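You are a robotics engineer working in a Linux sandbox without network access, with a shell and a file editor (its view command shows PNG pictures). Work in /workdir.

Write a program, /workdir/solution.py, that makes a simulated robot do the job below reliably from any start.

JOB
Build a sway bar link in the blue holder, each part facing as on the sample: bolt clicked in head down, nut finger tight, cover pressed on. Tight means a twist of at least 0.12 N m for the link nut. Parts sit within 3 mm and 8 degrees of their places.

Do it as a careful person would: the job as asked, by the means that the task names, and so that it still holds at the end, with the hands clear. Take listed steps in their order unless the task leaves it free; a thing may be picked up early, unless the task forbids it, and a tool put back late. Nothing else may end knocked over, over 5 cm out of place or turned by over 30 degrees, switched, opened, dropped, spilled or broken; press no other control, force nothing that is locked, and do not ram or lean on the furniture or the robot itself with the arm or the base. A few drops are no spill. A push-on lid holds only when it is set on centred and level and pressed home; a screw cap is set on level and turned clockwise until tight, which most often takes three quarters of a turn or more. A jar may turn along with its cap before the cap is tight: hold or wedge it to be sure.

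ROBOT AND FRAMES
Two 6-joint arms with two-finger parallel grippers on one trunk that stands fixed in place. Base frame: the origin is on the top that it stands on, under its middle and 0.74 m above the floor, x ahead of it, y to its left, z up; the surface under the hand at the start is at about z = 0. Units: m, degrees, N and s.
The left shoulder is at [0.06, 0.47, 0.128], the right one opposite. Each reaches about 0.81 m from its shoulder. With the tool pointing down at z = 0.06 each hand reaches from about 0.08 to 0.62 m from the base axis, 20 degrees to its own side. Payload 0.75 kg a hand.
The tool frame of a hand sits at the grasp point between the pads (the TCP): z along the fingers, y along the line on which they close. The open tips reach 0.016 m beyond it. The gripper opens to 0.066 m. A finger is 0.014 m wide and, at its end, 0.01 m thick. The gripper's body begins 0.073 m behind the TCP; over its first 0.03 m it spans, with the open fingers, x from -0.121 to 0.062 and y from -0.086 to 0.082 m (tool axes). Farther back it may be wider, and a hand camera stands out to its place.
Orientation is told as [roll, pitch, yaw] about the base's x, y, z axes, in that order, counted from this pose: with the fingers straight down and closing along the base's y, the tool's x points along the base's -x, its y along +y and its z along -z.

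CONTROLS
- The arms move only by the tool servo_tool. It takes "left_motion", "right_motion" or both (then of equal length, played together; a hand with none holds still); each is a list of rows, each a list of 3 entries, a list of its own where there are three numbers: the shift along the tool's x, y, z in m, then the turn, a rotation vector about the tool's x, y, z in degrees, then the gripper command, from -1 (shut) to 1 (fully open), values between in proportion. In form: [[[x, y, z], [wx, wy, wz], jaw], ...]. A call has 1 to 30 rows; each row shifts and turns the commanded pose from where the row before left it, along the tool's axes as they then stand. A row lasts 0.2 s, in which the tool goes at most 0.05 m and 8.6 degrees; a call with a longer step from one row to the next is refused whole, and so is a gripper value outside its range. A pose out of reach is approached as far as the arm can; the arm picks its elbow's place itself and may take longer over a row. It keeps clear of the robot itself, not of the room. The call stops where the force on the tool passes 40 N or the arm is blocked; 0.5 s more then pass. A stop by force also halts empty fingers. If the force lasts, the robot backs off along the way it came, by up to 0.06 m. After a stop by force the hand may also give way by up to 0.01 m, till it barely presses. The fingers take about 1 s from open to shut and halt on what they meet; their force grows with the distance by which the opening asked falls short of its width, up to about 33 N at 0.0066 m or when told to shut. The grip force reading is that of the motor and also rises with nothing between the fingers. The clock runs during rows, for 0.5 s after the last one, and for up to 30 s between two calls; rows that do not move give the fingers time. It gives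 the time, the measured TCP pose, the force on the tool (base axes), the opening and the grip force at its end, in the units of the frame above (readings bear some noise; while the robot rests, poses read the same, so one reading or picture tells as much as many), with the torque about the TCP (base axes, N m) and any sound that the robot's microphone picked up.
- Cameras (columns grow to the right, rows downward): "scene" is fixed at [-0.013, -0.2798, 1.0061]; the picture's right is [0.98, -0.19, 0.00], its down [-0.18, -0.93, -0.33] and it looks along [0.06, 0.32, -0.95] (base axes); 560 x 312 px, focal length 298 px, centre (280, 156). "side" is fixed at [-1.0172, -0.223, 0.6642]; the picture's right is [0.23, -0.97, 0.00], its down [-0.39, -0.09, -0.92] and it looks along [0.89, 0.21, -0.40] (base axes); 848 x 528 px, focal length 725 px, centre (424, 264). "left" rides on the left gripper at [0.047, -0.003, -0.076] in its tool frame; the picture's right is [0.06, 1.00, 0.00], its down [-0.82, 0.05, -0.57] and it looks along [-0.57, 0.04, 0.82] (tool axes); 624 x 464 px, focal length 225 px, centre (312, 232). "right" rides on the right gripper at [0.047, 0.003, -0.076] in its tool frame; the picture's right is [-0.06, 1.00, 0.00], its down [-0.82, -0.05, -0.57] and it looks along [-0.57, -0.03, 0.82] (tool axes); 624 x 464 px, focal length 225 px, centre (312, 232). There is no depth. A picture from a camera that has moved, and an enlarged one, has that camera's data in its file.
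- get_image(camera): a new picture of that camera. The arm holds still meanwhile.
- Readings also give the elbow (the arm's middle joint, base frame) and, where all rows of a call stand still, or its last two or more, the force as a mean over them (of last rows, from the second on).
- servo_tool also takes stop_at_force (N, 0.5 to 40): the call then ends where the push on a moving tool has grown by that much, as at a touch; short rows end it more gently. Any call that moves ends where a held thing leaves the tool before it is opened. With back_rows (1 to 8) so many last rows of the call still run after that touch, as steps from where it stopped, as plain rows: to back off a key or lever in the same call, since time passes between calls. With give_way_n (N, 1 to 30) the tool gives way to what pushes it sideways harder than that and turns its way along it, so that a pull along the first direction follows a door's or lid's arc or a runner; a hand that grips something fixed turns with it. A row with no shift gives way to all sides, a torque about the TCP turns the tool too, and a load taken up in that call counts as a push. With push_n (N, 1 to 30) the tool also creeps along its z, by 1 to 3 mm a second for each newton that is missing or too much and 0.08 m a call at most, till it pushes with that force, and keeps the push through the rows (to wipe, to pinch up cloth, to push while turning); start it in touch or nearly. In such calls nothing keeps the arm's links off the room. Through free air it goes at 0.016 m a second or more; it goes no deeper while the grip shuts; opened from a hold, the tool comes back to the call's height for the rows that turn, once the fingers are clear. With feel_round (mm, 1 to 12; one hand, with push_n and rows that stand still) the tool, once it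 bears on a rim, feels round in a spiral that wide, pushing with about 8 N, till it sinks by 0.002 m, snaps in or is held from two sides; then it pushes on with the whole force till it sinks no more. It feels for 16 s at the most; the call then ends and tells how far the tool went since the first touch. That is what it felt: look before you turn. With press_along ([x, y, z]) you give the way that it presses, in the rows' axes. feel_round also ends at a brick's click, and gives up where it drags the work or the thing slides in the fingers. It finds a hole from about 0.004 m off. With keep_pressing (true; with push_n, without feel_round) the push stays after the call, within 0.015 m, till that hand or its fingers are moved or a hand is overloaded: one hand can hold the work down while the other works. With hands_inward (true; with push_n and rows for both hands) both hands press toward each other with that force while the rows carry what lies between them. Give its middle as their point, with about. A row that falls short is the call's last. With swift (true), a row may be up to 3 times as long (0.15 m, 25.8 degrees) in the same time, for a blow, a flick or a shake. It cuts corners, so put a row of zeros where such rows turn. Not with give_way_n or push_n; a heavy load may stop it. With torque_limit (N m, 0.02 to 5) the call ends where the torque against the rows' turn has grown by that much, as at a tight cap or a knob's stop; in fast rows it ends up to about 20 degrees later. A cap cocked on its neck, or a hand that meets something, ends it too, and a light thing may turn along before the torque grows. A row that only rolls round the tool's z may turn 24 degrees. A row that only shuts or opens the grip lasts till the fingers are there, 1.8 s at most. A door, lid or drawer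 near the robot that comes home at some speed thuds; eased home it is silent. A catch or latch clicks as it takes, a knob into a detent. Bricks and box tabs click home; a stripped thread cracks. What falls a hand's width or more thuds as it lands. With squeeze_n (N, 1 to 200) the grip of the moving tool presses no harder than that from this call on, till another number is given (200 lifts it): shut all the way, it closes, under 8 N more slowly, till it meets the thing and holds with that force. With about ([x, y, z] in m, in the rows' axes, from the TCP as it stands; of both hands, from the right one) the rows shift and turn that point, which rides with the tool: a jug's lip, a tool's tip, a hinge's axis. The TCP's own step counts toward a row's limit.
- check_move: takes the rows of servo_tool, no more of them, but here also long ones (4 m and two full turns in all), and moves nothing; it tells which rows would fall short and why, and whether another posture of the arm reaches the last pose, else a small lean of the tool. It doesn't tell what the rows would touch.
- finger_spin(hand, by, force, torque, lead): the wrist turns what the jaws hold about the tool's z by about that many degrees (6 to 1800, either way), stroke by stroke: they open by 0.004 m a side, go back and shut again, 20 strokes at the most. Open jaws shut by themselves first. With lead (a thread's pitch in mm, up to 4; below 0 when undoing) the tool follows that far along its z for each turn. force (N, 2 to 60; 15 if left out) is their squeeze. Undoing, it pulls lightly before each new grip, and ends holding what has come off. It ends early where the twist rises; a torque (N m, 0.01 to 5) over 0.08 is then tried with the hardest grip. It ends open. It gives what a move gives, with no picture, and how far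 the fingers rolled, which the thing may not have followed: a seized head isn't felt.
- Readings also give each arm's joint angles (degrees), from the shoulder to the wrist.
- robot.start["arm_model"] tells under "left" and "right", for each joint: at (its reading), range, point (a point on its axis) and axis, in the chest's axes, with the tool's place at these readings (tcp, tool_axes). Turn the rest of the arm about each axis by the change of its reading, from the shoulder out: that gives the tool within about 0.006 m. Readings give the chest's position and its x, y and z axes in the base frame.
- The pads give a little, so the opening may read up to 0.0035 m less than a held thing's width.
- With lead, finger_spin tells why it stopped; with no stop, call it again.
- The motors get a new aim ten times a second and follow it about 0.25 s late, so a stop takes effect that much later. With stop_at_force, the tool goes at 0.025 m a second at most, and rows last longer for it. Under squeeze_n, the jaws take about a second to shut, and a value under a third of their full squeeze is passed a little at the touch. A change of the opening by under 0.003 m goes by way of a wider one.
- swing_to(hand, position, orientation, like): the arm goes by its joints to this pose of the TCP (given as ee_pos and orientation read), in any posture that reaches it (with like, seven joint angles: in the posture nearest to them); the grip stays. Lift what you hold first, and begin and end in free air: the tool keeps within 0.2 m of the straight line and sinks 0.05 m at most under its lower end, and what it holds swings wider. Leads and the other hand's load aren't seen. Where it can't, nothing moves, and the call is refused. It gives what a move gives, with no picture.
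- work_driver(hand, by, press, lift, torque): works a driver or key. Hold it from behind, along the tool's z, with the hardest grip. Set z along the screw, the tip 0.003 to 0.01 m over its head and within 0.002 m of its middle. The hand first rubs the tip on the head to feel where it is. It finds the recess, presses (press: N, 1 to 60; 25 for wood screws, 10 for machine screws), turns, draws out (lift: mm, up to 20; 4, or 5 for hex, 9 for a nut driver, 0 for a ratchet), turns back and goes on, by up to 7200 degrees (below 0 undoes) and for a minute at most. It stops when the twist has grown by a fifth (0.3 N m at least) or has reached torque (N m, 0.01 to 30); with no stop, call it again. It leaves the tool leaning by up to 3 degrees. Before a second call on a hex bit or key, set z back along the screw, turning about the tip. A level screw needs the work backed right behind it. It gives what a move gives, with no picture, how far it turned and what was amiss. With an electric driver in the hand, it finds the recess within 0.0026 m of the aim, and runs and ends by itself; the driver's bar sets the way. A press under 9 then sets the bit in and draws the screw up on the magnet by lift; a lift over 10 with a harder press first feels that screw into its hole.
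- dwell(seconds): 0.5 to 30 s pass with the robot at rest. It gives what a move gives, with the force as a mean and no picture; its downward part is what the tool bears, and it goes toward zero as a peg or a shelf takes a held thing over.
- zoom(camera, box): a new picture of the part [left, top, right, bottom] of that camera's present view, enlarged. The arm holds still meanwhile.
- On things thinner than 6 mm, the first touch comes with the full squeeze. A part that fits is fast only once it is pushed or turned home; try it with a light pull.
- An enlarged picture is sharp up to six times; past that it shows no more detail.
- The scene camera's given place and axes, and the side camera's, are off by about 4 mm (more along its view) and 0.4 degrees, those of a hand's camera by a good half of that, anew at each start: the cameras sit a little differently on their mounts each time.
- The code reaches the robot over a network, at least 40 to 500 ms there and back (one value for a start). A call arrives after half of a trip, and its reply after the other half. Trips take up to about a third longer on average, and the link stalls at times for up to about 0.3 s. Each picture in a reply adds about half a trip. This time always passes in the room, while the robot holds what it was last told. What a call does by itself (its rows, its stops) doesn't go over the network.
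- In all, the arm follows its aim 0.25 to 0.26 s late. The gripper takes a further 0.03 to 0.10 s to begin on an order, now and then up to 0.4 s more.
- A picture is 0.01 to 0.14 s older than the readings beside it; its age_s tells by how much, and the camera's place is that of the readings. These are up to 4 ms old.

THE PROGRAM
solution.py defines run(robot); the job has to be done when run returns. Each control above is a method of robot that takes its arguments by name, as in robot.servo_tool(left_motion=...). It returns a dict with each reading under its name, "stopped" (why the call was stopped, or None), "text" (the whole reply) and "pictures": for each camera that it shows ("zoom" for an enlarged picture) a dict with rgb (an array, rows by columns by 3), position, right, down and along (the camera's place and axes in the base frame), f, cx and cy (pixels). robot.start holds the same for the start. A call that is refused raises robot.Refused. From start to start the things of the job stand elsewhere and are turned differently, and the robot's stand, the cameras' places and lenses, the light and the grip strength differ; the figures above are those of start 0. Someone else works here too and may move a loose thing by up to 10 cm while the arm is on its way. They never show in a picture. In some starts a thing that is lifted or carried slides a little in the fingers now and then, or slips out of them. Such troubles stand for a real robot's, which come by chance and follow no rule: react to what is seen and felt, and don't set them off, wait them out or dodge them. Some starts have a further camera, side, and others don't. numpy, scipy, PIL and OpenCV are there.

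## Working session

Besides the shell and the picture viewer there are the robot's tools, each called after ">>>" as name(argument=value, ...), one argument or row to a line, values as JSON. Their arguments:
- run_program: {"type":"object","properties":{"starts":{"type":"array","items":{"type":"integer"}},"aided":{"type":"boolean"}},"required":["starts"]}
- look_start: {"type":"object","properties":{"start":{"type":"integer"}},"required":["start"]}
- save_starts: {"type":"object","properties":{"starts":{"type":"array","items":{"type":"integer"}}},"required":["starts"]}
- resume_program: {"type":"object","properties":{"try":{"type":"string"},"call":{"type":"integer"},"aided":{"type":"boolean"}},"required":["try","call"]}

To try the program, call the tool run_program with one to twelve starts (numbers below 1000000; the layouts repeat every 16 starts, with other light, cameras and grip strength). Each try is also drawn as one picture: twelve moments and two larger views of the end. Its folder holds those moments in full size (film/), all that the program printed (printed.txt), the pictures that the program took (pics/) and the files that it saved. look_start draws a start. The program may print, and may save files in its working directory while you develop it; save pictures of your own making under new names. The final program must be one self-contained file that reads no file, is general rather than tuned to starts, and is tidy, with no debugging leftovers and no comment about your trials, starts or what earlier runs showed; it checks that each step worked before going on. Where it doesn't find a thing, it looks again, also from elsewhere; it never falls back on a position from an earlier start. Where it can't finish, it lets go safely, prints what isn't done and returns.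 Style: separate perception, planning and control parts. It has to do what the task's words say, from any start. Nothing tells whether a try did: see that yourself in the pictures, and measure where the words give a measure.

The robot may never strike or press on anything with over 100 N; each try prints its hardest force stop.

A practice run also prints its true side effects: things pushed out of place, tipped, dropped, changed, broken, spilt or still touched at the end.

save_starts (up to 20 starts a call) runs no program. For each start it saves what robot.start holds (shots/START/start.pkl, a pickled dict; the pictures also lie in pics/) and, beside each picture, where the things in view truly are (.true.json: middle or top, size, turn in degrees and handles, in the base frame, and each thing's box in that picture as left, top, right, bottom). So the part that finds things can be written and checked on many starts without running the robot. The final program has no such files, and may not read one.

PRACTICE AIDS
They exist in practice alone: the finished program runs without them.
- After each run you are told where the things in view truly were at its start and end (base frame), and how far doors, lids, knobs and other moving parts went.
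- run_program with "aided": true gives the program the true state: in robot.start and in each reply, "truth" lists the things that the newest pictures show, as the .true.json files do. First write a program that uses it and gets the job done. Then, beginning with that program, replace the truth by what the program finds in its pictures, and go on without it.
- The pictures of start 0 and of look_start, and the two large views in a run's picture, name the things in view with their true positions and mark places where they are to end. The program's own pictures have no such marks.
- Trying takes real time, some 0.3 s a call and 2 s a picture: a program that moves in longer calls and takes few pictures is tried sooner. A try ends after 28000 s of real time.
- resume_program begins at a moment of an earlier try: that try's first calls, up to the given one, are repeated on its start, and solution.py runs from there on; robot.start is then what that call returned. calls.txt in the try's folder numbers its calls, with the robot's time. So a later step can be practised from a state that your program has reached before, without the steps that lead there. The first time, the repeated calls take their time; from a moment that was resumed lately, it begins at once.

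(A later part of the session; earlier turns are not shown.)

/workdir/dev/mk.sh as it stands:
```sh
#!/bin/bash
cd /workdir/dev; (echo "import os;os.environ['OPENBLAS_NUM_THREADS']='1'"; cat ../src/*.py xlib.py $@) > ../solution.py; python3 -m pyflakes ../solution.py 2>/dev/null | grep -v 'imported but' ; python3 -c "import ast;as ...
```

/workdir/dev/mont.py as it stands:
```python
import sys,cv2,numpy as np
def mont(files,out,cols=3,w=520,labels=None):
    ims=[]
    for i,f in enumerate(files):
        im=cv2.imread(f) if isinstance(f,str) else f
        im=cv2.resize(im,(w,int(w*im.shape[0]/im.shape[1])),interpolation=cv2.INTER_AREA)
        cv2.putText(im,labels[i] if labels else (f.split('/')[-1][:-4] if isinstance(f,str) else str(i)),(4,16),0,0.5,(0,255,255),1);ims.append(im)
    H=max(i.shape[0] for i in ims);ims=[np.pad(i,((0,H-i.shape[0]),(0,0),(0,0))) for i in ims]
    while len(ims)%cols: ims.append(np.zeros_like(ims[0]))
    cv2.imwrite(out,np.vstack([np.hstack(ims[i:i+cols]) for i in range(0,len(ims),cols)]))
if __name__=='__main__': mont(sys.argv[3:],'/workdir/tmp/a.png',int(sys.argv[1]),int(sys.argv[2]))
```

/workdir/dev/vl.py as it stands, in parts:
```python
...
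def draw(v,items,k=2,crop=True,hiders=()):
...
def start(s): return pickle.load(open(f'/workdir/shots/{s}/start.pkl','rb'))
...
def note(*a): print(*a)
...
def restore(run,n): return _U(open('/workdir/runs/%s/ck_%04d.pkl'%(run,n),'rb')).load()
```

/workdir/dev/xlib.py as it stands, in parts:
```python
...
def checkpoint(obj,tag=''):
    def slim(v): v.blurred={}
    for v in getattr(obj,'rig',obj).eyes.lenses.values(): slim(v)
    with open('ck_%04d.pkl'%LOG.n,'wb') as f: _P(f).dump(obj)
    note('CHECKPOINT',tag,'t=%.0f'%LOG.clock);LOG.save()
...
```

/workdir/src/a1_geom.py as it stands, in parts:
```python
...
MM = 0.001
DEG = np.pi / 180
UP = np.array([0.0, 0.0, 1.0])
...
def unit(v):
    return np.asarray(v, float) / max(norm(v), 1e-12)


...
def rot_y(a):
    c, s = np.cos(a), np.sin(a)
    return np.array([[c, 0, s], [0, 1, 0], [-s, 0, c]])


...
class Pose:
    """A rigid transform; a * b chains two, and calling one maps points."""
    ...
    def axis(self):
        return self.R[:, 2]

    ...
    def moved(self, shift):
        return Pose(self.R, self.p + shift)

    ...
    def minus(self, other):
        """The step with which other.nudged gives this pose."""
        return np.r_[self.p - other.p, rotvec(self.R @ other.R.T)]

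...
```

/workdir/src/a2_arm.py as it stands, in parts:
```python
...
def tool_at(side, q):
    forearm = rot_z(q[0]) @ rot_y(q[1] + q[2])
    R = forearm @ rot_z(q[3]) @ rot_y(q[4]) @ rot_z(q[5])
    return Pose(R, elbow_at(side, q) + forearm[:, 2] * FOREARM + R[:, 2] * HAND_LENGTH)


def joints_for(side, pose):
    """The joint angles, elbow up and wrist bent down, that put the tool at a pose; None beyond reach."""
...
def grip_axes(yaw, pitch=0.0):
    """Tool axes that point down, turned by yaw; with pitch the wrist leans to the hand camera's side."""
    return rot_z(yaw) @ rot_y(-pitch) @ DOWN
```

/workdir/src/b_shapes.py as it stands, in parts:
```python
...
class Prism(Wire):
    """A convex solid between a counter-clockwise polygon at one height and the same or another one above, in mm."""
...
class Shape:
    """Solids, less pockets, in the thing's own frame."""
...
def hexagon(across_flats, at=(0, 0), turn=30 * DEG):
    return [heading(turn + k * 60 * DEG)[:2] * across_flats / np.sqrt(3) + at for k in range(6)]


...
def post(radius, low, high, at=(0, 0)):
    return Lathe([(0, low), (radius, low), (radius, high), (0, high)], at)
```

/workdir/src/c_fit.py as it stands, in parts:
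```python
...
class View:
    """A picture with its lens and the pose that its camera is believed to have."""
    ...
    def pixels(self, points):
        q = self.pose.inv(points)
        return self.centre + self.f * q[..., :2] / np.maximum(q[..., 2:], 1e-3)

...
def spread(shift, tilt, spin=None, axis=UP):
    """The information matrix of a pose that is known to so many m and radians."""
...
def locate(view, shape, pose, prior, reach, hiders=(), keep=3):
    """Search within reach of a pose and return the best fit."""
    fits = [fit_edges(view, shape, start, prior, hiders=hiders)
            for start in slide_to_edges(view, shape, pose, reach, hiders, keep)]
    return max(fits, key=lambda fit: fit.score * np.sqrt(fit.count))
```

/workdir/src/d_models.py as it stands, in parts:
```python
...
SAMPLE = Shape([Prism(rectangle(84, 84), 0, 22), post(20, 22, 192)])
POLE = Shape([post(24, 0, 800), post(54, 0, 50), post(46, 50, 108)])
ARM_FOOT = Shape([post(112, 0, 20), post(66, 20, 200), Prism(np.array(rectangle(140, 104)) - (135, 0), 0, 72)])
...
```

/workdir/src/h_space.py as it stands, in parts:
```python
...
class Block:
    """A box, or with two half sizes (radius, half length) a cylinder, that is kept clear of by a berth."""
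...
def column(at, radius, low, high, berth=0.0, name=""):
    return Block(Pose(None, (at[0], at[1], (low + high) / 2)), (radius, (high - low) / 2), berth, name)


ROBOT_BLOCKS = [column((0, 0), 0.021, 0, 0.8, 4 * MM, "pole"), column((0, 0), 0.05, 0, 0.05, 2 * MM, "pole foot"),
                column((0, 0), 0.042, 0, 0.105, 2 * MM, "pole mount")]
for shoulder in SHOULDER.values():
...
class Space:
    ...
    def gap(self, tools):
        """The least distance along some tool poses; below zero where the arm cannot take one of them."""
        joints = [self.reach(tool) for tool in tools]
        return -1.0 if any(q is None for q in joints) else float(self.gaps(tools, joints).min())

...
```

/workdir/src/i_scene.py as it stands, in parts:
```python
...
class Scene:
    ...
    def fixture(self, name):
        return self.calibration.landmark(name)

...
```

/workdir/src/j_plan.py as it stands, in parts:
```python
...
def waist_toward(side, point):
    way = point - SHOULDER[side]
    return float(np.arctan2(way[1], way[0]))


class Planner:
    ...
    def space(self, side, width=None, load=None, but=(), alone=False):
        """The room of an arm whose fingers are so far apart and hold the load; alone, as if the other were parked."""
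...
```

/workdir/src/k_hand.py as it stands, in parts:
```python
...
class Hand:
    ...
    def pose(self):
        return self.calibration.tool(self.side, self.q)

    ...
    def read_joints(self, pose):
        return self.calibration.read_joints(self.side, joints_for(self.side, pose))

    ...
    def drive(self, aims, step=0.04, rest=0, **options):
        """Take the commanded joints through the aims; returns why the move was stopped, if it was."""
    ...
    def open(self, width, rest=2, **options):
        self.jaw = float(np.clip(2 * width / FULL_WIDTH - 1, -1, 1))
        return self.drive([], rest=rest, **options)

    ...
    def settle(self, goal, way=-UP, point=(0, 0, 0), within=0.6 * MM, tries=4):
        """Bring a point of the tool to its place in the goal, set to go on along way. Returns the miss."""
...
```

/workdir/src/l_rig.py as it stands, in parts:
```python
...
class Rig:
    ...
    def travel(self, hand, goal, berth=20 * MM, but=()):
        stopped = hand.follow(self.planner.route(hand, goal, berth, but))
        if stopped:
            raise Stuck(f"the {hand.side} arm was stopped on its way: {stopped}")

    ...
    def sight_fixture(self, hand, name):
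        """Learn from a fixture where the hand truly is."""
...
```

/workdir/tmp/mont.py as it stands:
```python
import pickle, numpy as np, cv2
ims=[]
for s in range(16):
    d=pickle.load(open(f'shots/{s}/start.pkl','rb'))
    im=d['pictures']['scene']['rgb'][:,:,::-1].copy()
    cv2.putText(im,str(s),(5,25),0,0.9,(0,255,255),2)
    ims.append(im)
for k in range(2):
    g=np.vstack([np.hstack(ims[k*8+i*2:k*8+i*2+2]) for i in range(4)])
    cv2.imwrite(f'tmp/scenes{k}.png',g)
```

View /workdir/tmp/a.png

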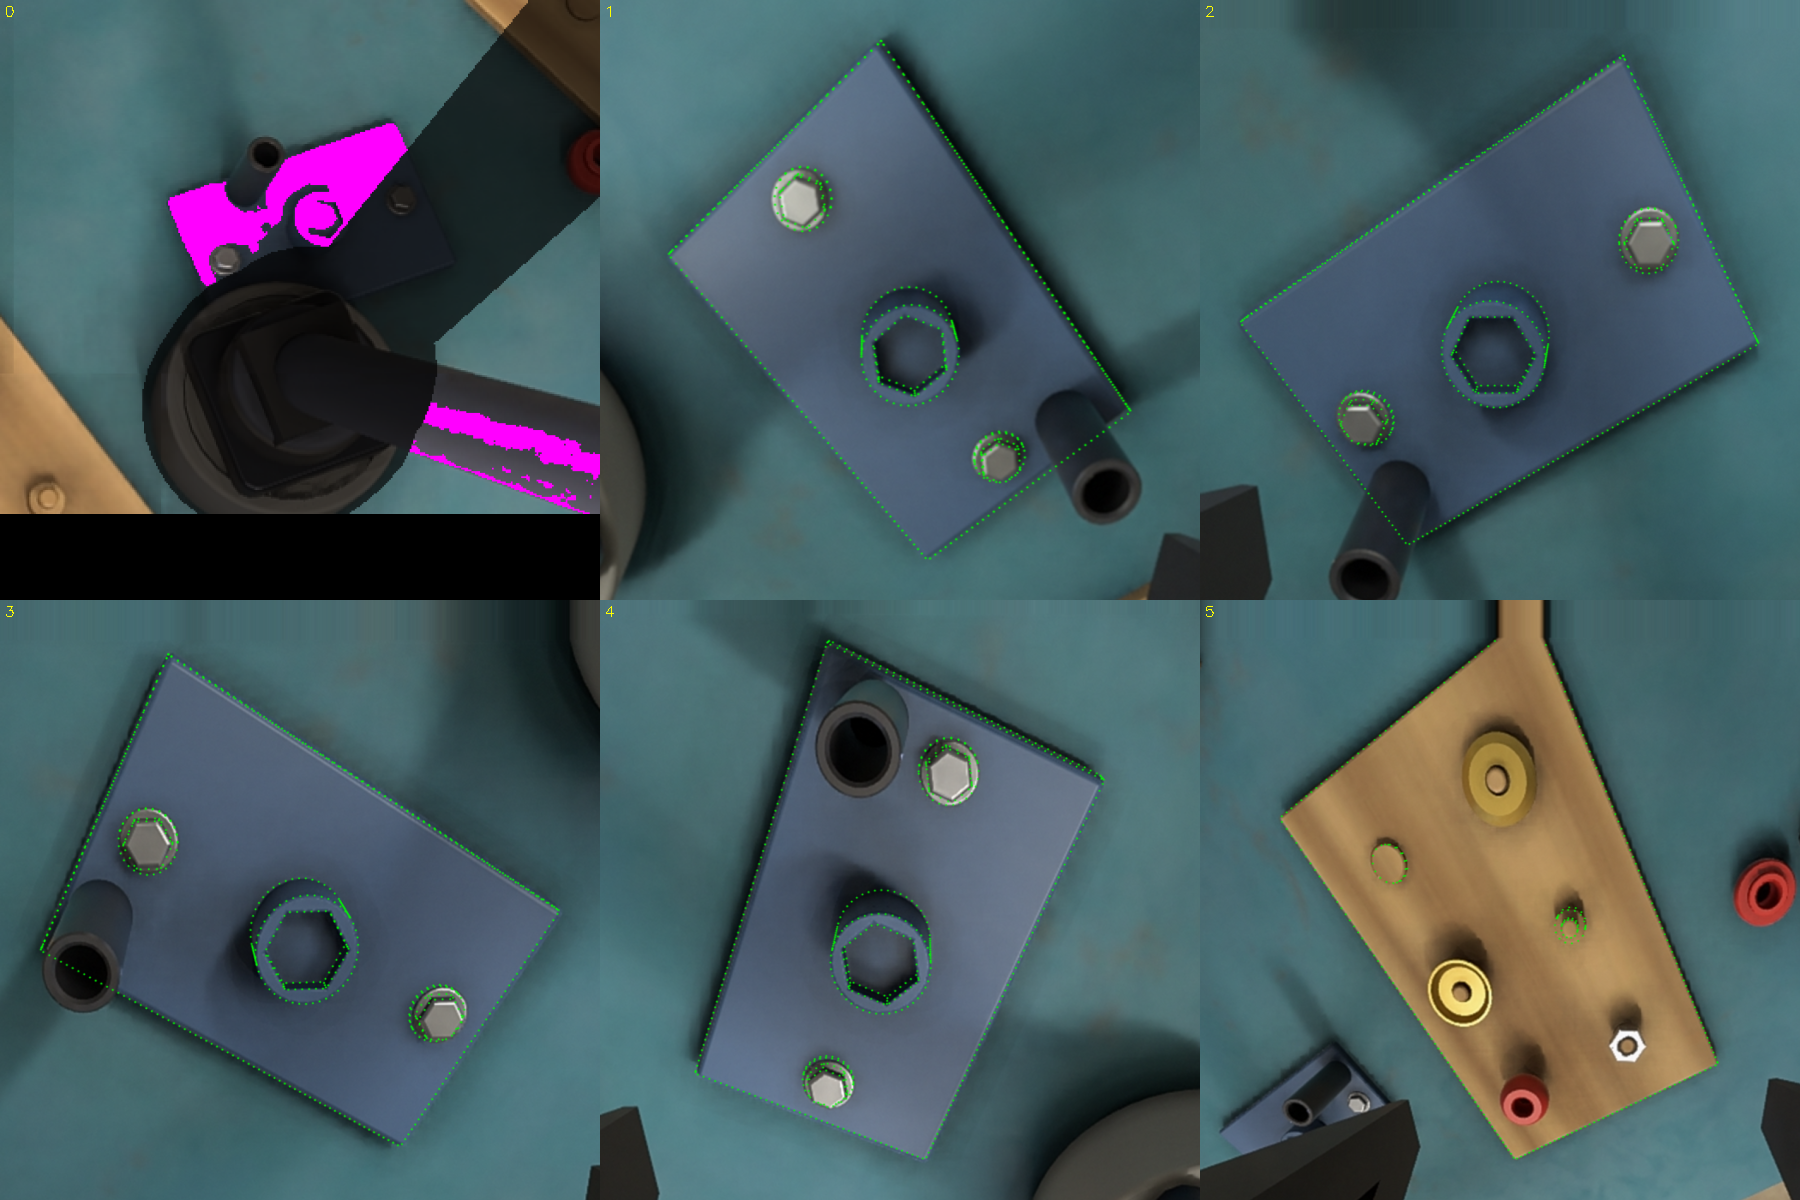

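```bash
cd /workdir/dev; ls ../shots; cat > g15.py <<'E'
from vl import *
ims=[]
for s in (0,1,2,3,5,7):
    st=start(s)
    for c in ('scene','side'):
        if c not in st['pictures']: continue
        v=View(st['pictures'][c],c);im=v.rgb[:,:,::-1].copy();print(s,c,v.pose.p)
        for z in np.arange(0,0.8,0.05):
            u=v.pixels(np.array([0,0,z]));cv2.circle(im,tuple(int(x) for x in u),3,(0,255,0),-1)
        ims.append(im)
mont(ims,'../tmp/a.png',3,600)
E
python3 g15.py
```

```text
0
1
10
11
12
13
14
15
2
3
4
5
6
7
8
9
0 scene [-0.01 -0.28  1.01]
0 side [-1.02 -0.22  0.66]
1 scene [-0.13  0.01  1.01]
1 side [0.83 0.34 0.33]
2 scene [-0.1   0.12  1.  ]
2 side [-0.55  0.43  0.52]
3 scene [-0.15  0.18  0.96]
3 side [0.68 0.58 0.35]
5 scene [ 0.18 -0.39  0.98]
5 side [0.23 0.78 0.37]
7 scene [0.07 0.03 1.01]
7 side [0.24 0.75 0.38]
```

View /workdir/tmp/a.png

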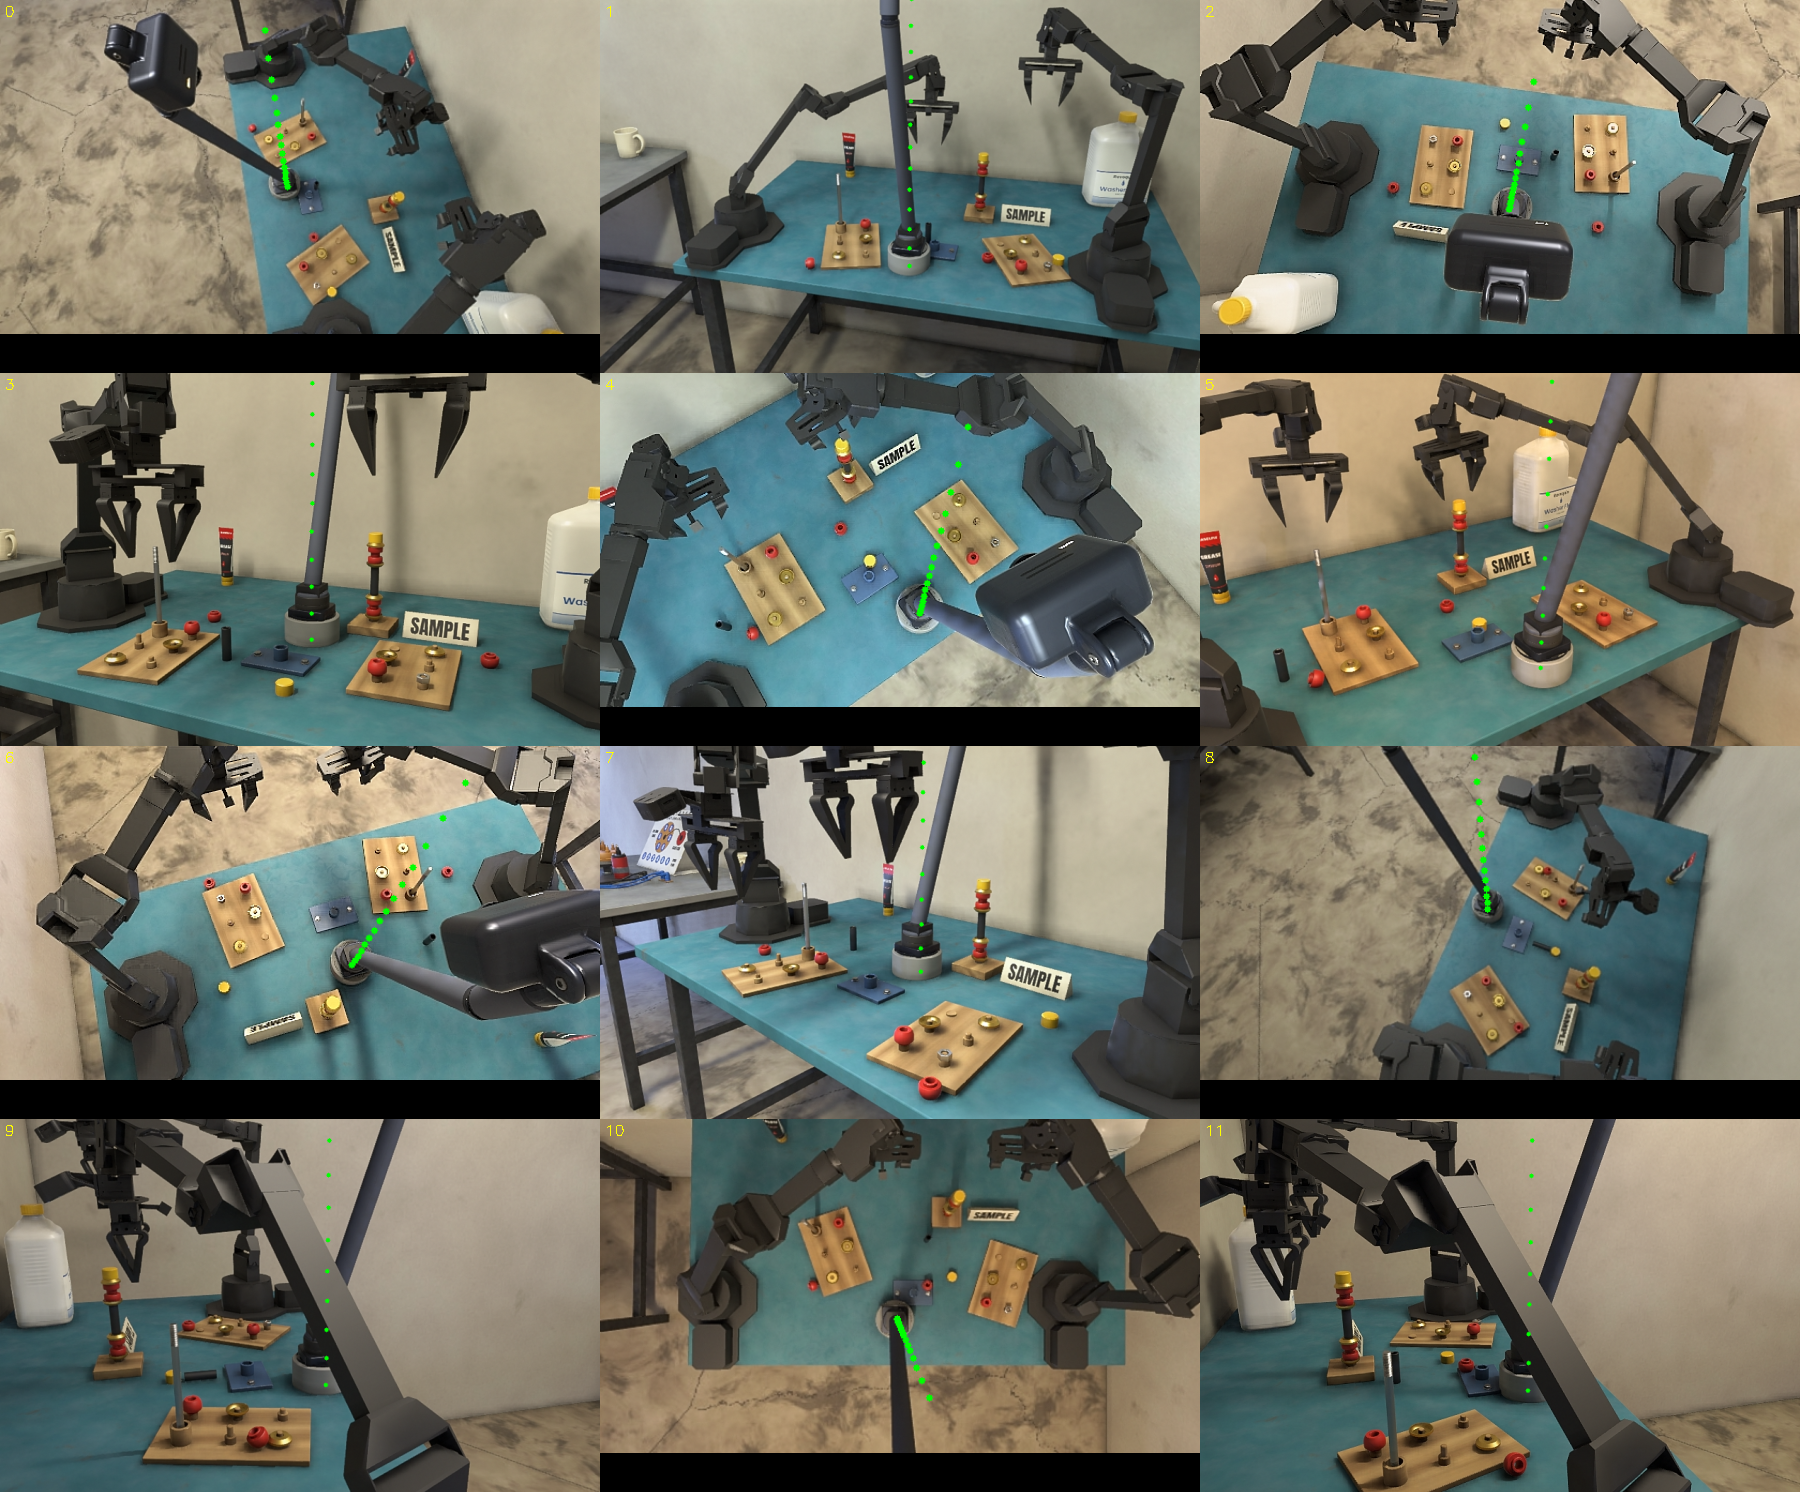

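```bash
cd /workdir/dev; cat > g16.py <<'E'
from vl import *
ims=[]
for s in (0,1,2,3,5,7,9,11):
    st=start(s);v=View(st['pictures']['side'],'side');best=[]
    for r in (14,16,18,20):
      sh=Shape([post(r,30,300)])
      for lean in (12,16,20):
        po=Pose(rot_y(-lean*DEG),(0,0,0.09))
        f=locate(v,sh,po,spread((0.004,0.004,0.0005),3*DEG),0.01);best.append((f.score,r,f.pose))
    sc,r,po=max(best,key=lambda x:x[0]);print(s,round(sc,2),r,po.p*1000,np.arctan2(po.axis[:2],po.axis[2])/DEG)
    ims.append(draw(v,[(Shape([post(r,30,300)]),po)]))
mont(ims,'../tmp/a.png',4,400)
E
python3 g16.py
```

```text
0 0.72 16 [ 6.63  2.82 99.63] [-15.     1.13]
1 0.76 16 [ 0.83 -0.94 79.67] [-20.05  -0.69]
2 0.69 16 [ 0.21 -4.42 99.55] [-18.56   0.04]
3 0.79 16 [ 6.24 -9.34 79.92] [-19.97  -1.16]
5 0.65 16 [  5.99  -5.23 100.07] [-19.68  -3.26]
7 0.71 16 [-3.67 -1.37 99.95] [-19.54  -3.01]
9 0.79 16 [ 8.68 -0.1  79.97] [-20.47   3.16]
11 0.7 16 [ 1.38 -3.25 97.65] [-18.6   -1.43]
```

View /workdir/tmp/a.png

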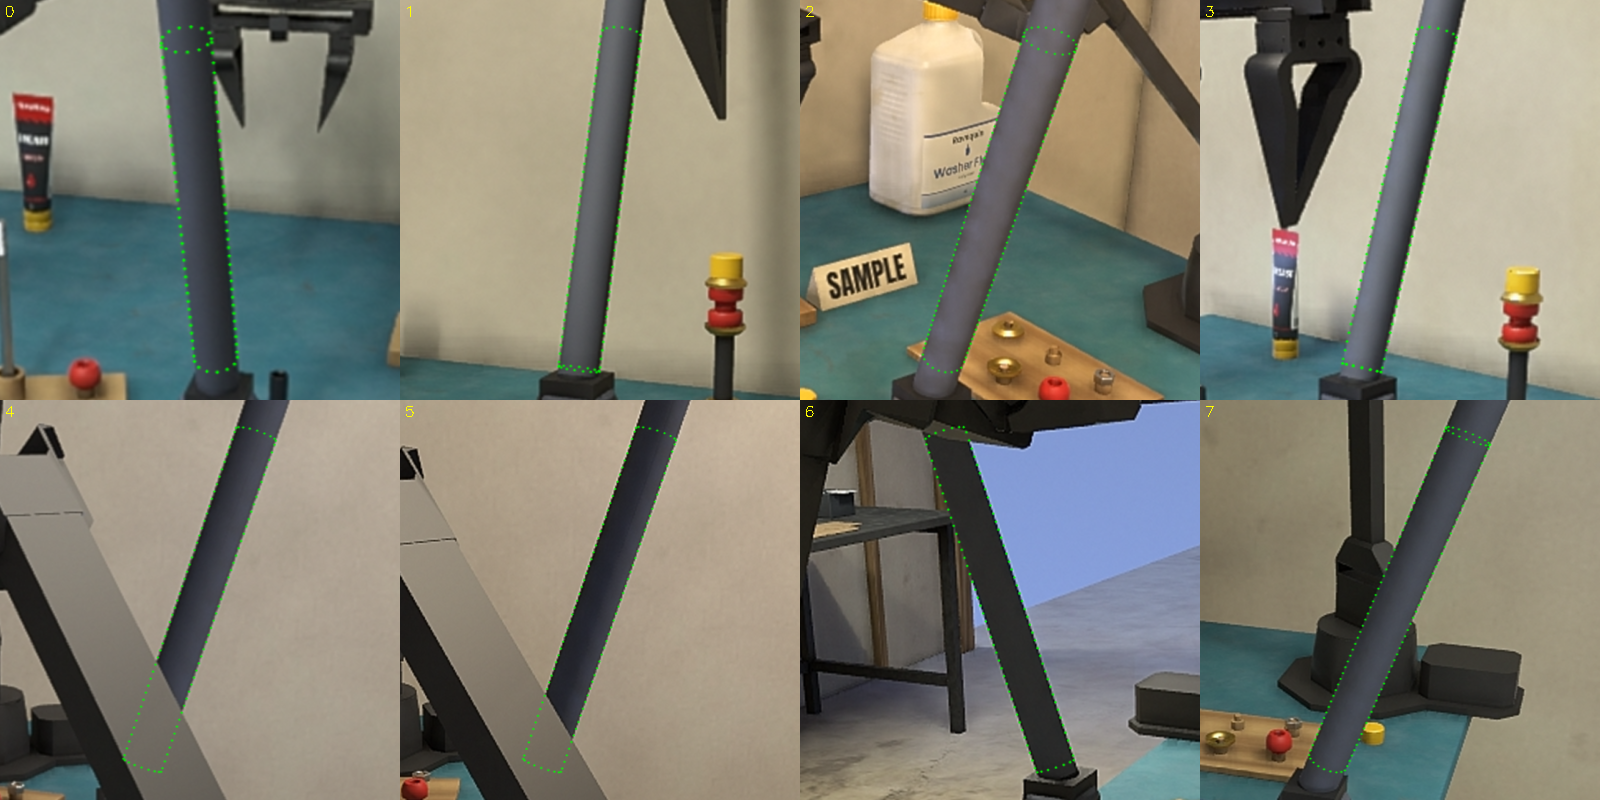

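```bash
cd /workdir/src
python3 - <<'E'
s=open('d_models.py').read()
s=s.replace("POLE = Shape([post(24, 0, 800), post(54, 0, 50), post(46, 50, 108)])",
"POLE = Shape([Prism(hexagon(38), 95, 600, hexagon(38, (-184, 0))), post(52, 0, 50), post(42, 50, 85), post(30, 85, 112)])")
open('d_models.py','w').write(s)
s=open('h_space.py').read()
s=s.replace('''ROBOT_BLOCKS = [column((0, 0), 0.021, 0, 0.8, 4 * MM, "pole"), column((0, 0), 0.05, 0, 0.05, 2 * MM, "pole foot"),
                column((0, 0), 0.042, 0, 0.105, 2 * MM, "pole mount")]''','''ROBOT_BLOCKS = [Block(Pose(rot_y(-20 * DEG), (-0.103, 0, 0.377)), (0.017, 0.3), 4 * MM, "pole"),
                column((0, 0), 0.05, 0, 0.05, 2 * MM, "pole foot"), column((0, 0), 0.042, 0, 0.085, 2 * MM, "pole mount"),
                column((0, 0), 0.03, 0, 0.112, 2 * MM, "pole socket")]''')
open('h_space.py','w').write(s)
E
cd ../dev; cat > x5.py <<'E'
def main(robot):
    rig=restore('007_start29',38);sc=rig.scene;h=rig.hands['right'];rng=np.random.default_rng(1)
    # settle tests
    H=sc.fixture('holder').p
    for k,(p,yaw) in enumerate([(H+[0,0,0.2],60),(H+[0.015,0.005,0.21],60),(H+[0,0,0.195],60),(H+[0.001,0,0.195],60),(H+[0,0.001,0.195],60),((0.137,-0.193,0.09),90),((0.137,-0.193,0.06),90)]):
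        g=Pose(grip_axes(yaw*DEG),p)
        if k in (0,5): rig.travel(h,g.moved(10*MM*UP))
        h.trace=[];m=h.settle(g,within=0.3*MM)
        for t in h.trace: note(k,t[0]*1000,t[1]/DEG,t[2]/DEG)
        if k in (2,6):
            for d in (4,8,12):
                g2=g.moved(-d*MM*UP);h.drive([h.read_joints(g2)+h.lag],0.003,rest=1);note('  down',d,h.pose.minus(g2)*np.repeat([1000,1/DEG],3))
    n=0
    while n<34:
        name=['holder','nut board'][(n//6)%2];P=sc.fixture(name).p
        z=rng.uniform(0.09,0.22) if name=='holder' else rng.uniform(0.15,0.28)
        yaw=waist_toward('right',P)+rng.uniform(-120,120)*DEG;pitch=rng.choice([0,0,0,25,-25,45])*DEG
        R=grip_axes(yaw,pitch);way=R@unit([-0.15,0,1]);pos=P+way*z/way[2]+np.r_[rng.normal(size=2)*0.02,0]
        g=Pose(R,pos)
        if rig.planner.space('right').gap([g])<0.025: continue
        try: rig.travel(h,g)
        except Stuck as e: note(e);continue
        n+=1;robot.tag=name;rig.sight_fixture(h,name)
    note(robot.check_move(right_motion=[[[0,0,0.01],[0,0,0],1]]))
    checkpoint(rig)
E
./mk.sh x5.py
```

```text
(no output)
```

>>> resume_program(
  try="007_start29",
  call=38,
)

```text
start 29: the program ran to its end; ended at 400 s after 135 calls; force stops 0; side effects: none; picture: runs/008_start29/film.png
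truly, at the start (base frame, m): dished washer middle [0.233, 0.13, 0.023], turned -92.0 degrees; red bushing middle [0.256, 0.005, 0.01], turned -126.0 degrees; red bushing middle [0.072, -0.188, 0.029], turned -95.0 degrees; dished washer middle [0.196, -0.263, 0.018], turned -95.0 degrees; black spacer middle [0.14, -0.095, 0.036], turned 139.0 degrees; dished washer middle [0.137, -0.193, 0.023], turned -95.0 degrees; red bushing middle [0.092, -0.344, 0.01], turned -20.0 degrees; red bushing middle [0.298, 0.128, 0.029], turned -92.0 degrees; dished washer middle [0.17, 0.197, 0.018], turned -92.0 degrees; long link bolt middle [0.3, 0.193, 0.091], turned -92.0 degrees; link nut middle [0.067, -0.253, 0.023], turned -95.0 degrees; yellow nut cover middle [0.203, 0.028, 0.009], turned 169.0 degrees; sample link middle [0.34, -0.14, 0.094], turned -90.0 degrees; sample sign middle [0.34, -0.265, 0.023], turned -90.0 degrees; washer fluid jug middle [0.54, -0.52, 0.135], turned -82.0 degrees; bolt board middle [0.234, 0.165, 0.017], turned -92.0 degrees
truly, at the end (base frame, m): dished washer middle [0.233, 0.13, 0.023], turned -92.0 degrees; red bushing middle [0.256, 0.005, 0.01], turned -126.0 degrees; red bushing middle [0.072, -0.188, 0.029], turned -95.0 degrees; dished washer middle [0.196, -0.263, 0.018], turned -95.0 degrees; black spacer middle [0.14, -0.095, 0.036], turned 139.0 degrees; dished washer middle [0.137, -0.193, 0.023], turned -95.0 degrees; red bushing middle [0.092, -0.344, 0.01], turned -20.0 degrees; red bushing middle [0.298, 0.128, 0.029], turned -92.0 degrees; dished washer middle [0.17, 0.197, 0.018], turned -92.0 degrees; long link bolt middle [0.3, 0.193, 0.091], turned -92.0 degrees; link nut middle [0.067, -0.253, 0.023],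 turned -95.0 degrees; yellow nut cover middle [0.203, 0.028, 0.009], turned 169.0 degrees; nut board middle [0.134, -0.228, 0.013], turned -95.0 degrees; sample sign middle [0.34, -0.265, 0.023], turned -90.0 degrees; sample link middle [0.34, -0.14, 0.094], turned -90.0 degrees; grease tube middle [0.54, 0.31, 0.075], turned -96.0 degrees
```

```bash
cd /workdir/runs; cat 008_start29/notes.txt | cut -c1-700
```

```text
[47] 0 [-2.03  0.17 -4.58] [-0.08 -0.32 -0.43 -0.41  0.3  -0.13] [ 0.2  0.2  0.1  0.4 -0.3  0.4]
[47] 0 [ 0.36 -0.4  -0.02] [ 0.13  0.01 -0.02 -0.16 -0.08  0.29] [ 0.14 -0.05 -0.24  0.07 -0.06  0.29]
[47] 0 [ 0.49  0.78 -0.97] [ 0.02 -0.24  0.16  0.06 -0.01 -0.13] [ 0.24 -0.05 -0.26 -0.06 -0.12  0.53]
[47] 0 [-1.26 -0.52  0.63] [-0.18  0.22 -0.2   0.04  0.08 -0.44] [ 0.26 -0.24 -0.13 -0.01 -0.13  0.42]
[55] 1 [-2.66 -0.   -2.94] [-0.17 -0.15 -0.34 -0.39  0.14 -0.37] [ 0.2  0.2  0.1  0.4 -0.3  0.4]
[55] 1 [ 0.66  0.24 -1.22] [ 0.08 -0.19  0.04 -0.   -0.01 -0.01] [ 0.07  0.08 -0.17  0.09 -0.19  0.11]
[55] 1 [-0.26 -0.38  0.24] [-0.1   0.08 -0.08  0.16 -0.01  0.01] [ 0.13 -0.07 -0.15  0.09 -0.19  0.1 ]
[55] 1 [-0.04  0.53  1.52] [ 0.07 -0.18  0.55 -0.19 -0.45  0.1 ] [ 0.05 -0.   -0.21  0.22 -0.21  0.1 ]
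[63] 2 [-2.04 -0.42 -1.62] [-0.17 -0.01 -0.3  -0.2   0.11 -0.07] [ 0.2  0.2  0.1  0.4 -0.3  0.4]
[63] 2 [-0.42 -0.01 -2.41] [ 0.06 -0.21 -0.17 -0.24  0.09  0.05] [ 0.06  0.19 -0.14  0.24 -0.21  0.34]
[63] 2 [-0.32  0.14  1.17] [ 0.01 -0.03  0.26 -0.13 -0.26 -0.27] [ 0.11  0.03 -0.27  0.05 -0.14  0.38]
[63] 2 [ 0.79  0.17 -2.67] [ 0.09 -0.19 -0.24  0.03  0.27  0.26] [ 0.12  0.01 -0.06 -0.05 -0.35  0.17]
[64]   down 4 [-0.41  0.27  0.93 -0.17 -0.    0.17]
[65]   down 8 [-0.6   0.3   1.73 -0.17 -0.    0.13]
[66]   down 12 [-0.47  0.94  1.63 -0.18 -0.    0.09]
[74] 3 [-2.85 -0.9  -2.71] [-0.23 -0.02 -0.48 -0.27  0.14 -0.03] [ 0.2  0.2  0.1  0.4 -0.3  0.4]
[74] 3 [-0.88  1.37 -2.82] [-0.07 -0.52  0.2  -0.15 -0.02 -0.47] [ 0.01  0.18 -0.29  0.18 -0.19  0.37]
[74] 3 [1.6  0.52 1.14] [ 0.18 -0.02  0.24  0.04 -0.05  0.47] [-0.05 -0.23 -0.13  0.06 -0.21 -0.01]
[74] 3 [ 0.86 -0.94 -0.26] [ 0.15  0.13 -0.24 -0.03  0.06 -0.06] [ 0.1  -0.25  0.06  0.1  -0.25  0.37]
[82] 4 [-1.19  0.13 -5.17] [ 0.05 -0.42 -0.4  -0.45  0.28 -0.15] [ 0.2  0.2  0.1  0.4 -0.3  0.4]
[82] 4 [-1.29  0.25 -2.57] [-0.2  -0.11 -0.34  0.06  0.34 -0.34] [ 0.24 -0.13 -0.22  0.04 -0.08  0.28]
[82] 4 [1.31 0.33 1.27] [ 0.21 -0.03  0.28 -0.09 -0.16  0.22] [ 0.08 -0.22 -0.49  0.09  0.19  0.02]
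[82] 4 [-1.11 -0.07  0.96] [-0.11 -0.05  0.25 -0.07 -0.34  0.01] [ 0.24 -0.24 -0.26  0.02  0.07  0.19]
[91] 5 [-1.5   0.19 -1.43] [-0.14 -0.23 -0.06 -0.25  0.08 -0.22] [ 0.2  0.2  0.1  0.4 -0.3  0.4]
[91] 5 [-0.42 -0.84  0.57] [ 0.04  0.32 -0.23 -0.13  0.07  0.31] [ 0.09  0.01  0.06  0.2  -0.24  0.22]
[91] 5 [ 0.59 -0.35 -0.66] [ 0.13 -0.17  0.05 -0.   -0.1   0.24] [ 0.12  0.27 -0.13  0.09 -0.18  0.47]
[91] 5 [-0.38 -0.06 -0.66] [-0.06  0.07 -0.22 -0.01  0.32 -0.16] [ 0.23  0.13 -0.09  0.09 -0.26  0.67]
[99] 6 [-0.97 -1.65 -2.45] [-0.04 -0.18 -0.35 -0.1   0.2  -0.43] [ 0.2  0.2  0.1  0.4 -0.3  0.4]
[99] 6 [-0.68  0.39  0.36] [-0.18 -0.03  0.12  0.06 -0.15  0.16] [ 0.16  0.05 -0.18  0.32 -0.14  0.06]
[99] 6 [ 0.17 -0.34  0.92] [ 0.23  0.31 -0.15 -0.31  0.09  0.07] [ 0.02  0.03 -0.09  0.37 -0.27  0.19]
[99] 6 [-1.27  0.51 -0.13] [-0.24 -0.11  0.1  -0.06 -0.1  -0.13] [ 0.2   0.28 -0.21  0.12 -0.19  0.25]
[100]   down 4 [-1.17  0.22  0.45 -0.    0.05  0.04]
[101]   down 8 [-0.41  0.93 -0.27 -0.01  0.11 -0.01]
[102]   down 12 [-0.72  0.23 -0.   -0.02  0.08 -0.05]
[104] fixture right holder doubt 0.7 score 0.54 True 2.958737344576805 [ 1.15 -1.39 -0.1   0.56 -0.37 -0.  ]
[106] fixture right holder doubt 0.4 score 0.64 True 0.9860682002490953 [-0.37 -0.37 -0.38 -0.28 -0.03  0.12]
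[108] fixture right holder doubt 1.4 score 0.45 True 4.23675674040967 [ 3.7  -1.24 -1.34  0.45 -0.01 -0.46]
[110] fixture right holder doubt 1.1 score 0.51 True 2.137722122919848 [ 0.66 -0.18  0.    0.37 -0.35  0.33]
[112] fixture right holder doubt 0.4 score 0.50 True 2.8396886141650493 [ 0.17 -1.08  0.36 -0.76 -0.02 -0.24]
[114] fixture right holder doubt 2.4 score 0.49 True 1.5788982740928434 [ 1.93  0.94  2.56  0.16 -0.24 -0.18]
[116] fixture right nut board doubt 1.5 score 0.72 True 3.3876274537963464 [-1.05  1.92  0.81 -0.16  0.64  0.41]
[118] fixture right nut board doubt 0.8 score 0.81 True 3.4655255494241164 [ 1.38 -1.55  0.3  -0.61  0.61 -0.18]
[120] fixture right nut board doubt 0.8 score 0.81 True 3.25940306433679 [ 0.87  2.04  0.61 -0.34  0.48 -0.01]
[123] fixture right nut board doubt 0.8 score 0.78 True 4.145584719472752 [0.38 1.32 1.45 0.36 0.8  0.14]
[125] fixture right nut board doubt 0.8 score 0.68 True 3.064147067745523 [-0.29  3.37  1.98  0.67  0.06  0.21]
[128] fixture right nut board doubt 1.0 score 0.81 True 1.6795825254331804 [-0.35  0.88 -0.45 -0.33  0.22  0.1 ]
[130] fixture right holder doubt 0.9 score 0.49 True 2.8590721612773144 [ 0.92 -0.91 -0.52  0.25 -0.6   0.17]
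[132] fixture right holder doubt 0.6 score 0.55 True 1.4710969339415079 [-0.48 -1.73 -0.42 -0.03 -0.03  0.09]
[134] fixture right holder doubt 0.5 score 0.55 True 3.228815493851958 [-0.5  -0.76 -1.67 -0.44 -0.74  0.03]
[136] fixture right holder doubt 0.4 score 0.55 True 1.8955662772127944 [-0.74 -0.82  1.11  0.14  0.18  0.09]
[138] fixture right holder doubt 0.5 score 0.60 True 1.7548990206775563 [ 0.01 -1.67 -0.16  0.1   0.24  0.08]
[140] fixture right holder doubt 0.6 score 0.51 False 6.505478941529271 [ 0.38  0.55  0.78  1.43 -0.86 -0.38]
[142] fixture right nut board doubt 1.7 score 0.79 True 1.7734485747334086 [ 0.23  0.89  0.37 -0.34  0.26  0.12]
[144] fixture right nut board doubt 0.4 score 0.80 True 3.025168653787192 [ 0.54  1.26 -0.32 -0.49  0.27 -0.08]
[146] fixture right nut board doubt 0.7 score 0.79 True 2.861900927462945 [0.66 1.51 0.85 0.09 0.54 0.01]
[148] fixture right nut board doubt 0.5 score 0.69 True 1.3456010554479507 [-0.54  0.28  0.05 -0.17  0.27  0.11]
[150] fixture right nut board doubt 0.5 score 0.76 True 3.6276997030654825 [ 1.38  1.43  0.88 -0.08  0.52 -0.1 ]
[152] fixture right nut board doubt 0.6 score 0.78 True 3.0331408747091393 [ 0.75 -0.83 -0.58 -0.86  0.17 -0.3 ]
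[154] fixture right holder doubt 0.9 score 0.64 True 4.710947329752598 [-1.42  2.33 -0.36  0.64 -0.58 -0.03]
[156] fixture right holder doubt 0.4 score 0.64 True 2.883021583383581 [ 0.27  1.06 -0.31  0.37 -0.44 -0.13]
[158] fixture right holder doubt 0.7 score 0.59 True 4.067309884638523 [ 0.87 -1.67  0.26  0.   -1.   -0.05]
[160] fixture right holder doubt 1.1 score 0.53 True 3.3171349660973974 [ 1.93  0.24 -1.49  0.26 -0.   -0.17]
[162] fixture right holder doubt 0.8 score 0.48 True 1.5389663245034872 [ 0.21 -0.45  0.67  0.14 -0.22 -0.17]
[164] fixture right holder doubt 0.5 score 0.62 True 3.821495585591363 [-0.36 -1.05 -0.81 -0.5  -0.86  0.13]
[166] fixture right nut board doubt 0.7 score 0.81 True 2.545694844526479 [ 0.31  1.63 -0.17 -0.26  0.23 -0.08]
[168] fixture right nut board doubt 0.6 score 0.80 True 2.9650308296723416 [-1.05  2.48  1.79  0.18  0.37  0.24]
[170] fixture right nut board doubt 0.6 score 0.82 True 1.4513776870473103 [ 0.2  -0.51 -0.29 -0.44  0.17  0.05]
[172] fixture right nut board doubt 0.4 score 0.67 True 1.8527260265257477 [ 0.42  0.84  0.27 -0.09  0.28 -0.02]
[173] {'stopped': None, 'text': 'every row is in reach', 'every row is in reach': '', 'pictures': {}}
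[173] CHECKPOINT  t=398
```

```bash
cd /workdir/dev; cat > x6.py <<'E'
def main(robot):
    rig=restore('007_start29',38);sc=rig.scene;h=rig.hands['right']
    H=sc.fixture('holder').p
    g=Pose(grip_axes(60*DEG),H+[0,0,0.2]);rig.travel(h,g);q0=h.q.copy();a0=h.aim.copy();p0=h.pose
    def rep(t): note(t,'cmd',(h.aim-a0)/DEG,'read',(h.q-q0)/DEG,'xyz',(h.pose.p-p0.p)*1000,'F',h.force)
    note(h.aim/DEG,h.q/DEG)
    for i in range(6): h.drive([],rest=1);rep('still')
    for i in range(3): h.drive([],rest=10);rep('still10')
    for i in range(2): h.note(robot.dwell(seconds=2));rep('dwell')
    for j,st in ((0,0.07),(1,0.1),(2,0.1)):
        for sg,n in ((1,10),(-1,14 if j==0 else 0)):
            for i in range(n): h.drive([h.aim+np.eye(6)[j]*sg*st*DEG]);rep('j%d'%j)
    for i in range(14):
        T=tool_at('right',h.aim);h.drive([joints_for('right',T.moved(-1*MM*UP))]);rep('down')
    for i in range(6):
        T=tool_at('right',h.aim);h.drive([joints_for('right',T.moved(-4*MM*UP))],0.001);rep('down4slow')
    for i in range(4):
        T=tool_at('right',h.aim);h.drive([joints_for('right',T.moved(-4*MM*UP))],0.01);rep('down4fast')
E
./mk.sh x6.py
```

```text
(no output)
```

>>> resume_program(
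  try="007_start29",
  call=38,
)

```text
start 29: the program ran to its end; ended at 193 s after 80 calls; force stops 0; side effects: none; picture: runs/009_start29/film.png
truly, at the start (base frame, m): dished washer middle [0.233, 0.13, 0.023], turned -92.0 degrees; red bushing middle [0.256, 0.005, 0.01], turned -126.0 degrees; red bushing middle [0.072, -0.188, 0.029], turned -95.0 degrees; dished washer middle [0.196, -0.263, 0.018], turned -95.0 degrees; black spacer middle [0.14, -0.095, 0.036], turned 139.0 degrees; dished washer middle [0.137, -0.193, 0.023], turned -95.0 degrees; red bushing middle [0.092, -0.344, 0.01], turned -20.0 degrees; red bushing middle [0.298, 0.128, 0.029], turned -92.0 degrees; dished washer middle [0.17, 0.197, 0.018], turned -92.0 degrees; long link bolt middle [0.3, 0.193, 0.091], turned -92.0 degrees; link nut middle [0.067, -0.253, 0.023], turned -95.0 degrees; yellow nut cover middle [0.203, 0.028, 0.009], turned 169.0 degrees; sample link middle [0.34, -0.14, 0.094], turned -90.0 degrees; sample sign middle [0.34, -0.265, 0.023], turned -90.0 degrees; washer fluid jug middle [0.54, -0.52, 0.135], turned -82.0 degrees; bolt board middle [0.234, 0.165, 0.017], turned -92.0 degrees
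truly, at the end (base frame, m): dished washer middle [0.233, 0.13, 0.023], turned -92.0 degrees; red bushing middle [0.256, 0.005, 0.01], turned -126.0 degrees; red bushing middle [0.072, -0.188, 0.029], turned -95.0 degrees; dished washer middle [0.196, -0.263, 0.018], turned -95.0 degrees; black spacer middle [0.14, -0.095, 0.036], turned 139.0 degrees; dished washer middle [0.137, -0.193, 0.023], turned -95.0 degrees; red bushing middle [0.092, -0.344, 0.01], turned -20.0 degrees; red bushing middle [0.298, 0.128, 0.029], turned -92.0 degrees; dished washer middle [0.17, 0.197, 0.018], turned -92.0 degrees; long link bolt middle [0.3, 0.193, 0.091], turned -92.0 degrees; link nut middle [0.067, -0.253, 0.023], turned -95.0 degrees; yellow nut cover middle [0.203, 0.028, 0.009], turned 169.0 degrees; nut board middle [0.134, -0.228, 0.013], turned -95.0 degrees; sample link middle [0.34, -0.14, 0.094], turned -90.0 degrees; bolt board middle [0.234, 0.165, 0.017], turned -92.0 degrees; sample sign middle [0.34, -0.265, 0.023], turned -90.0 degrees
```

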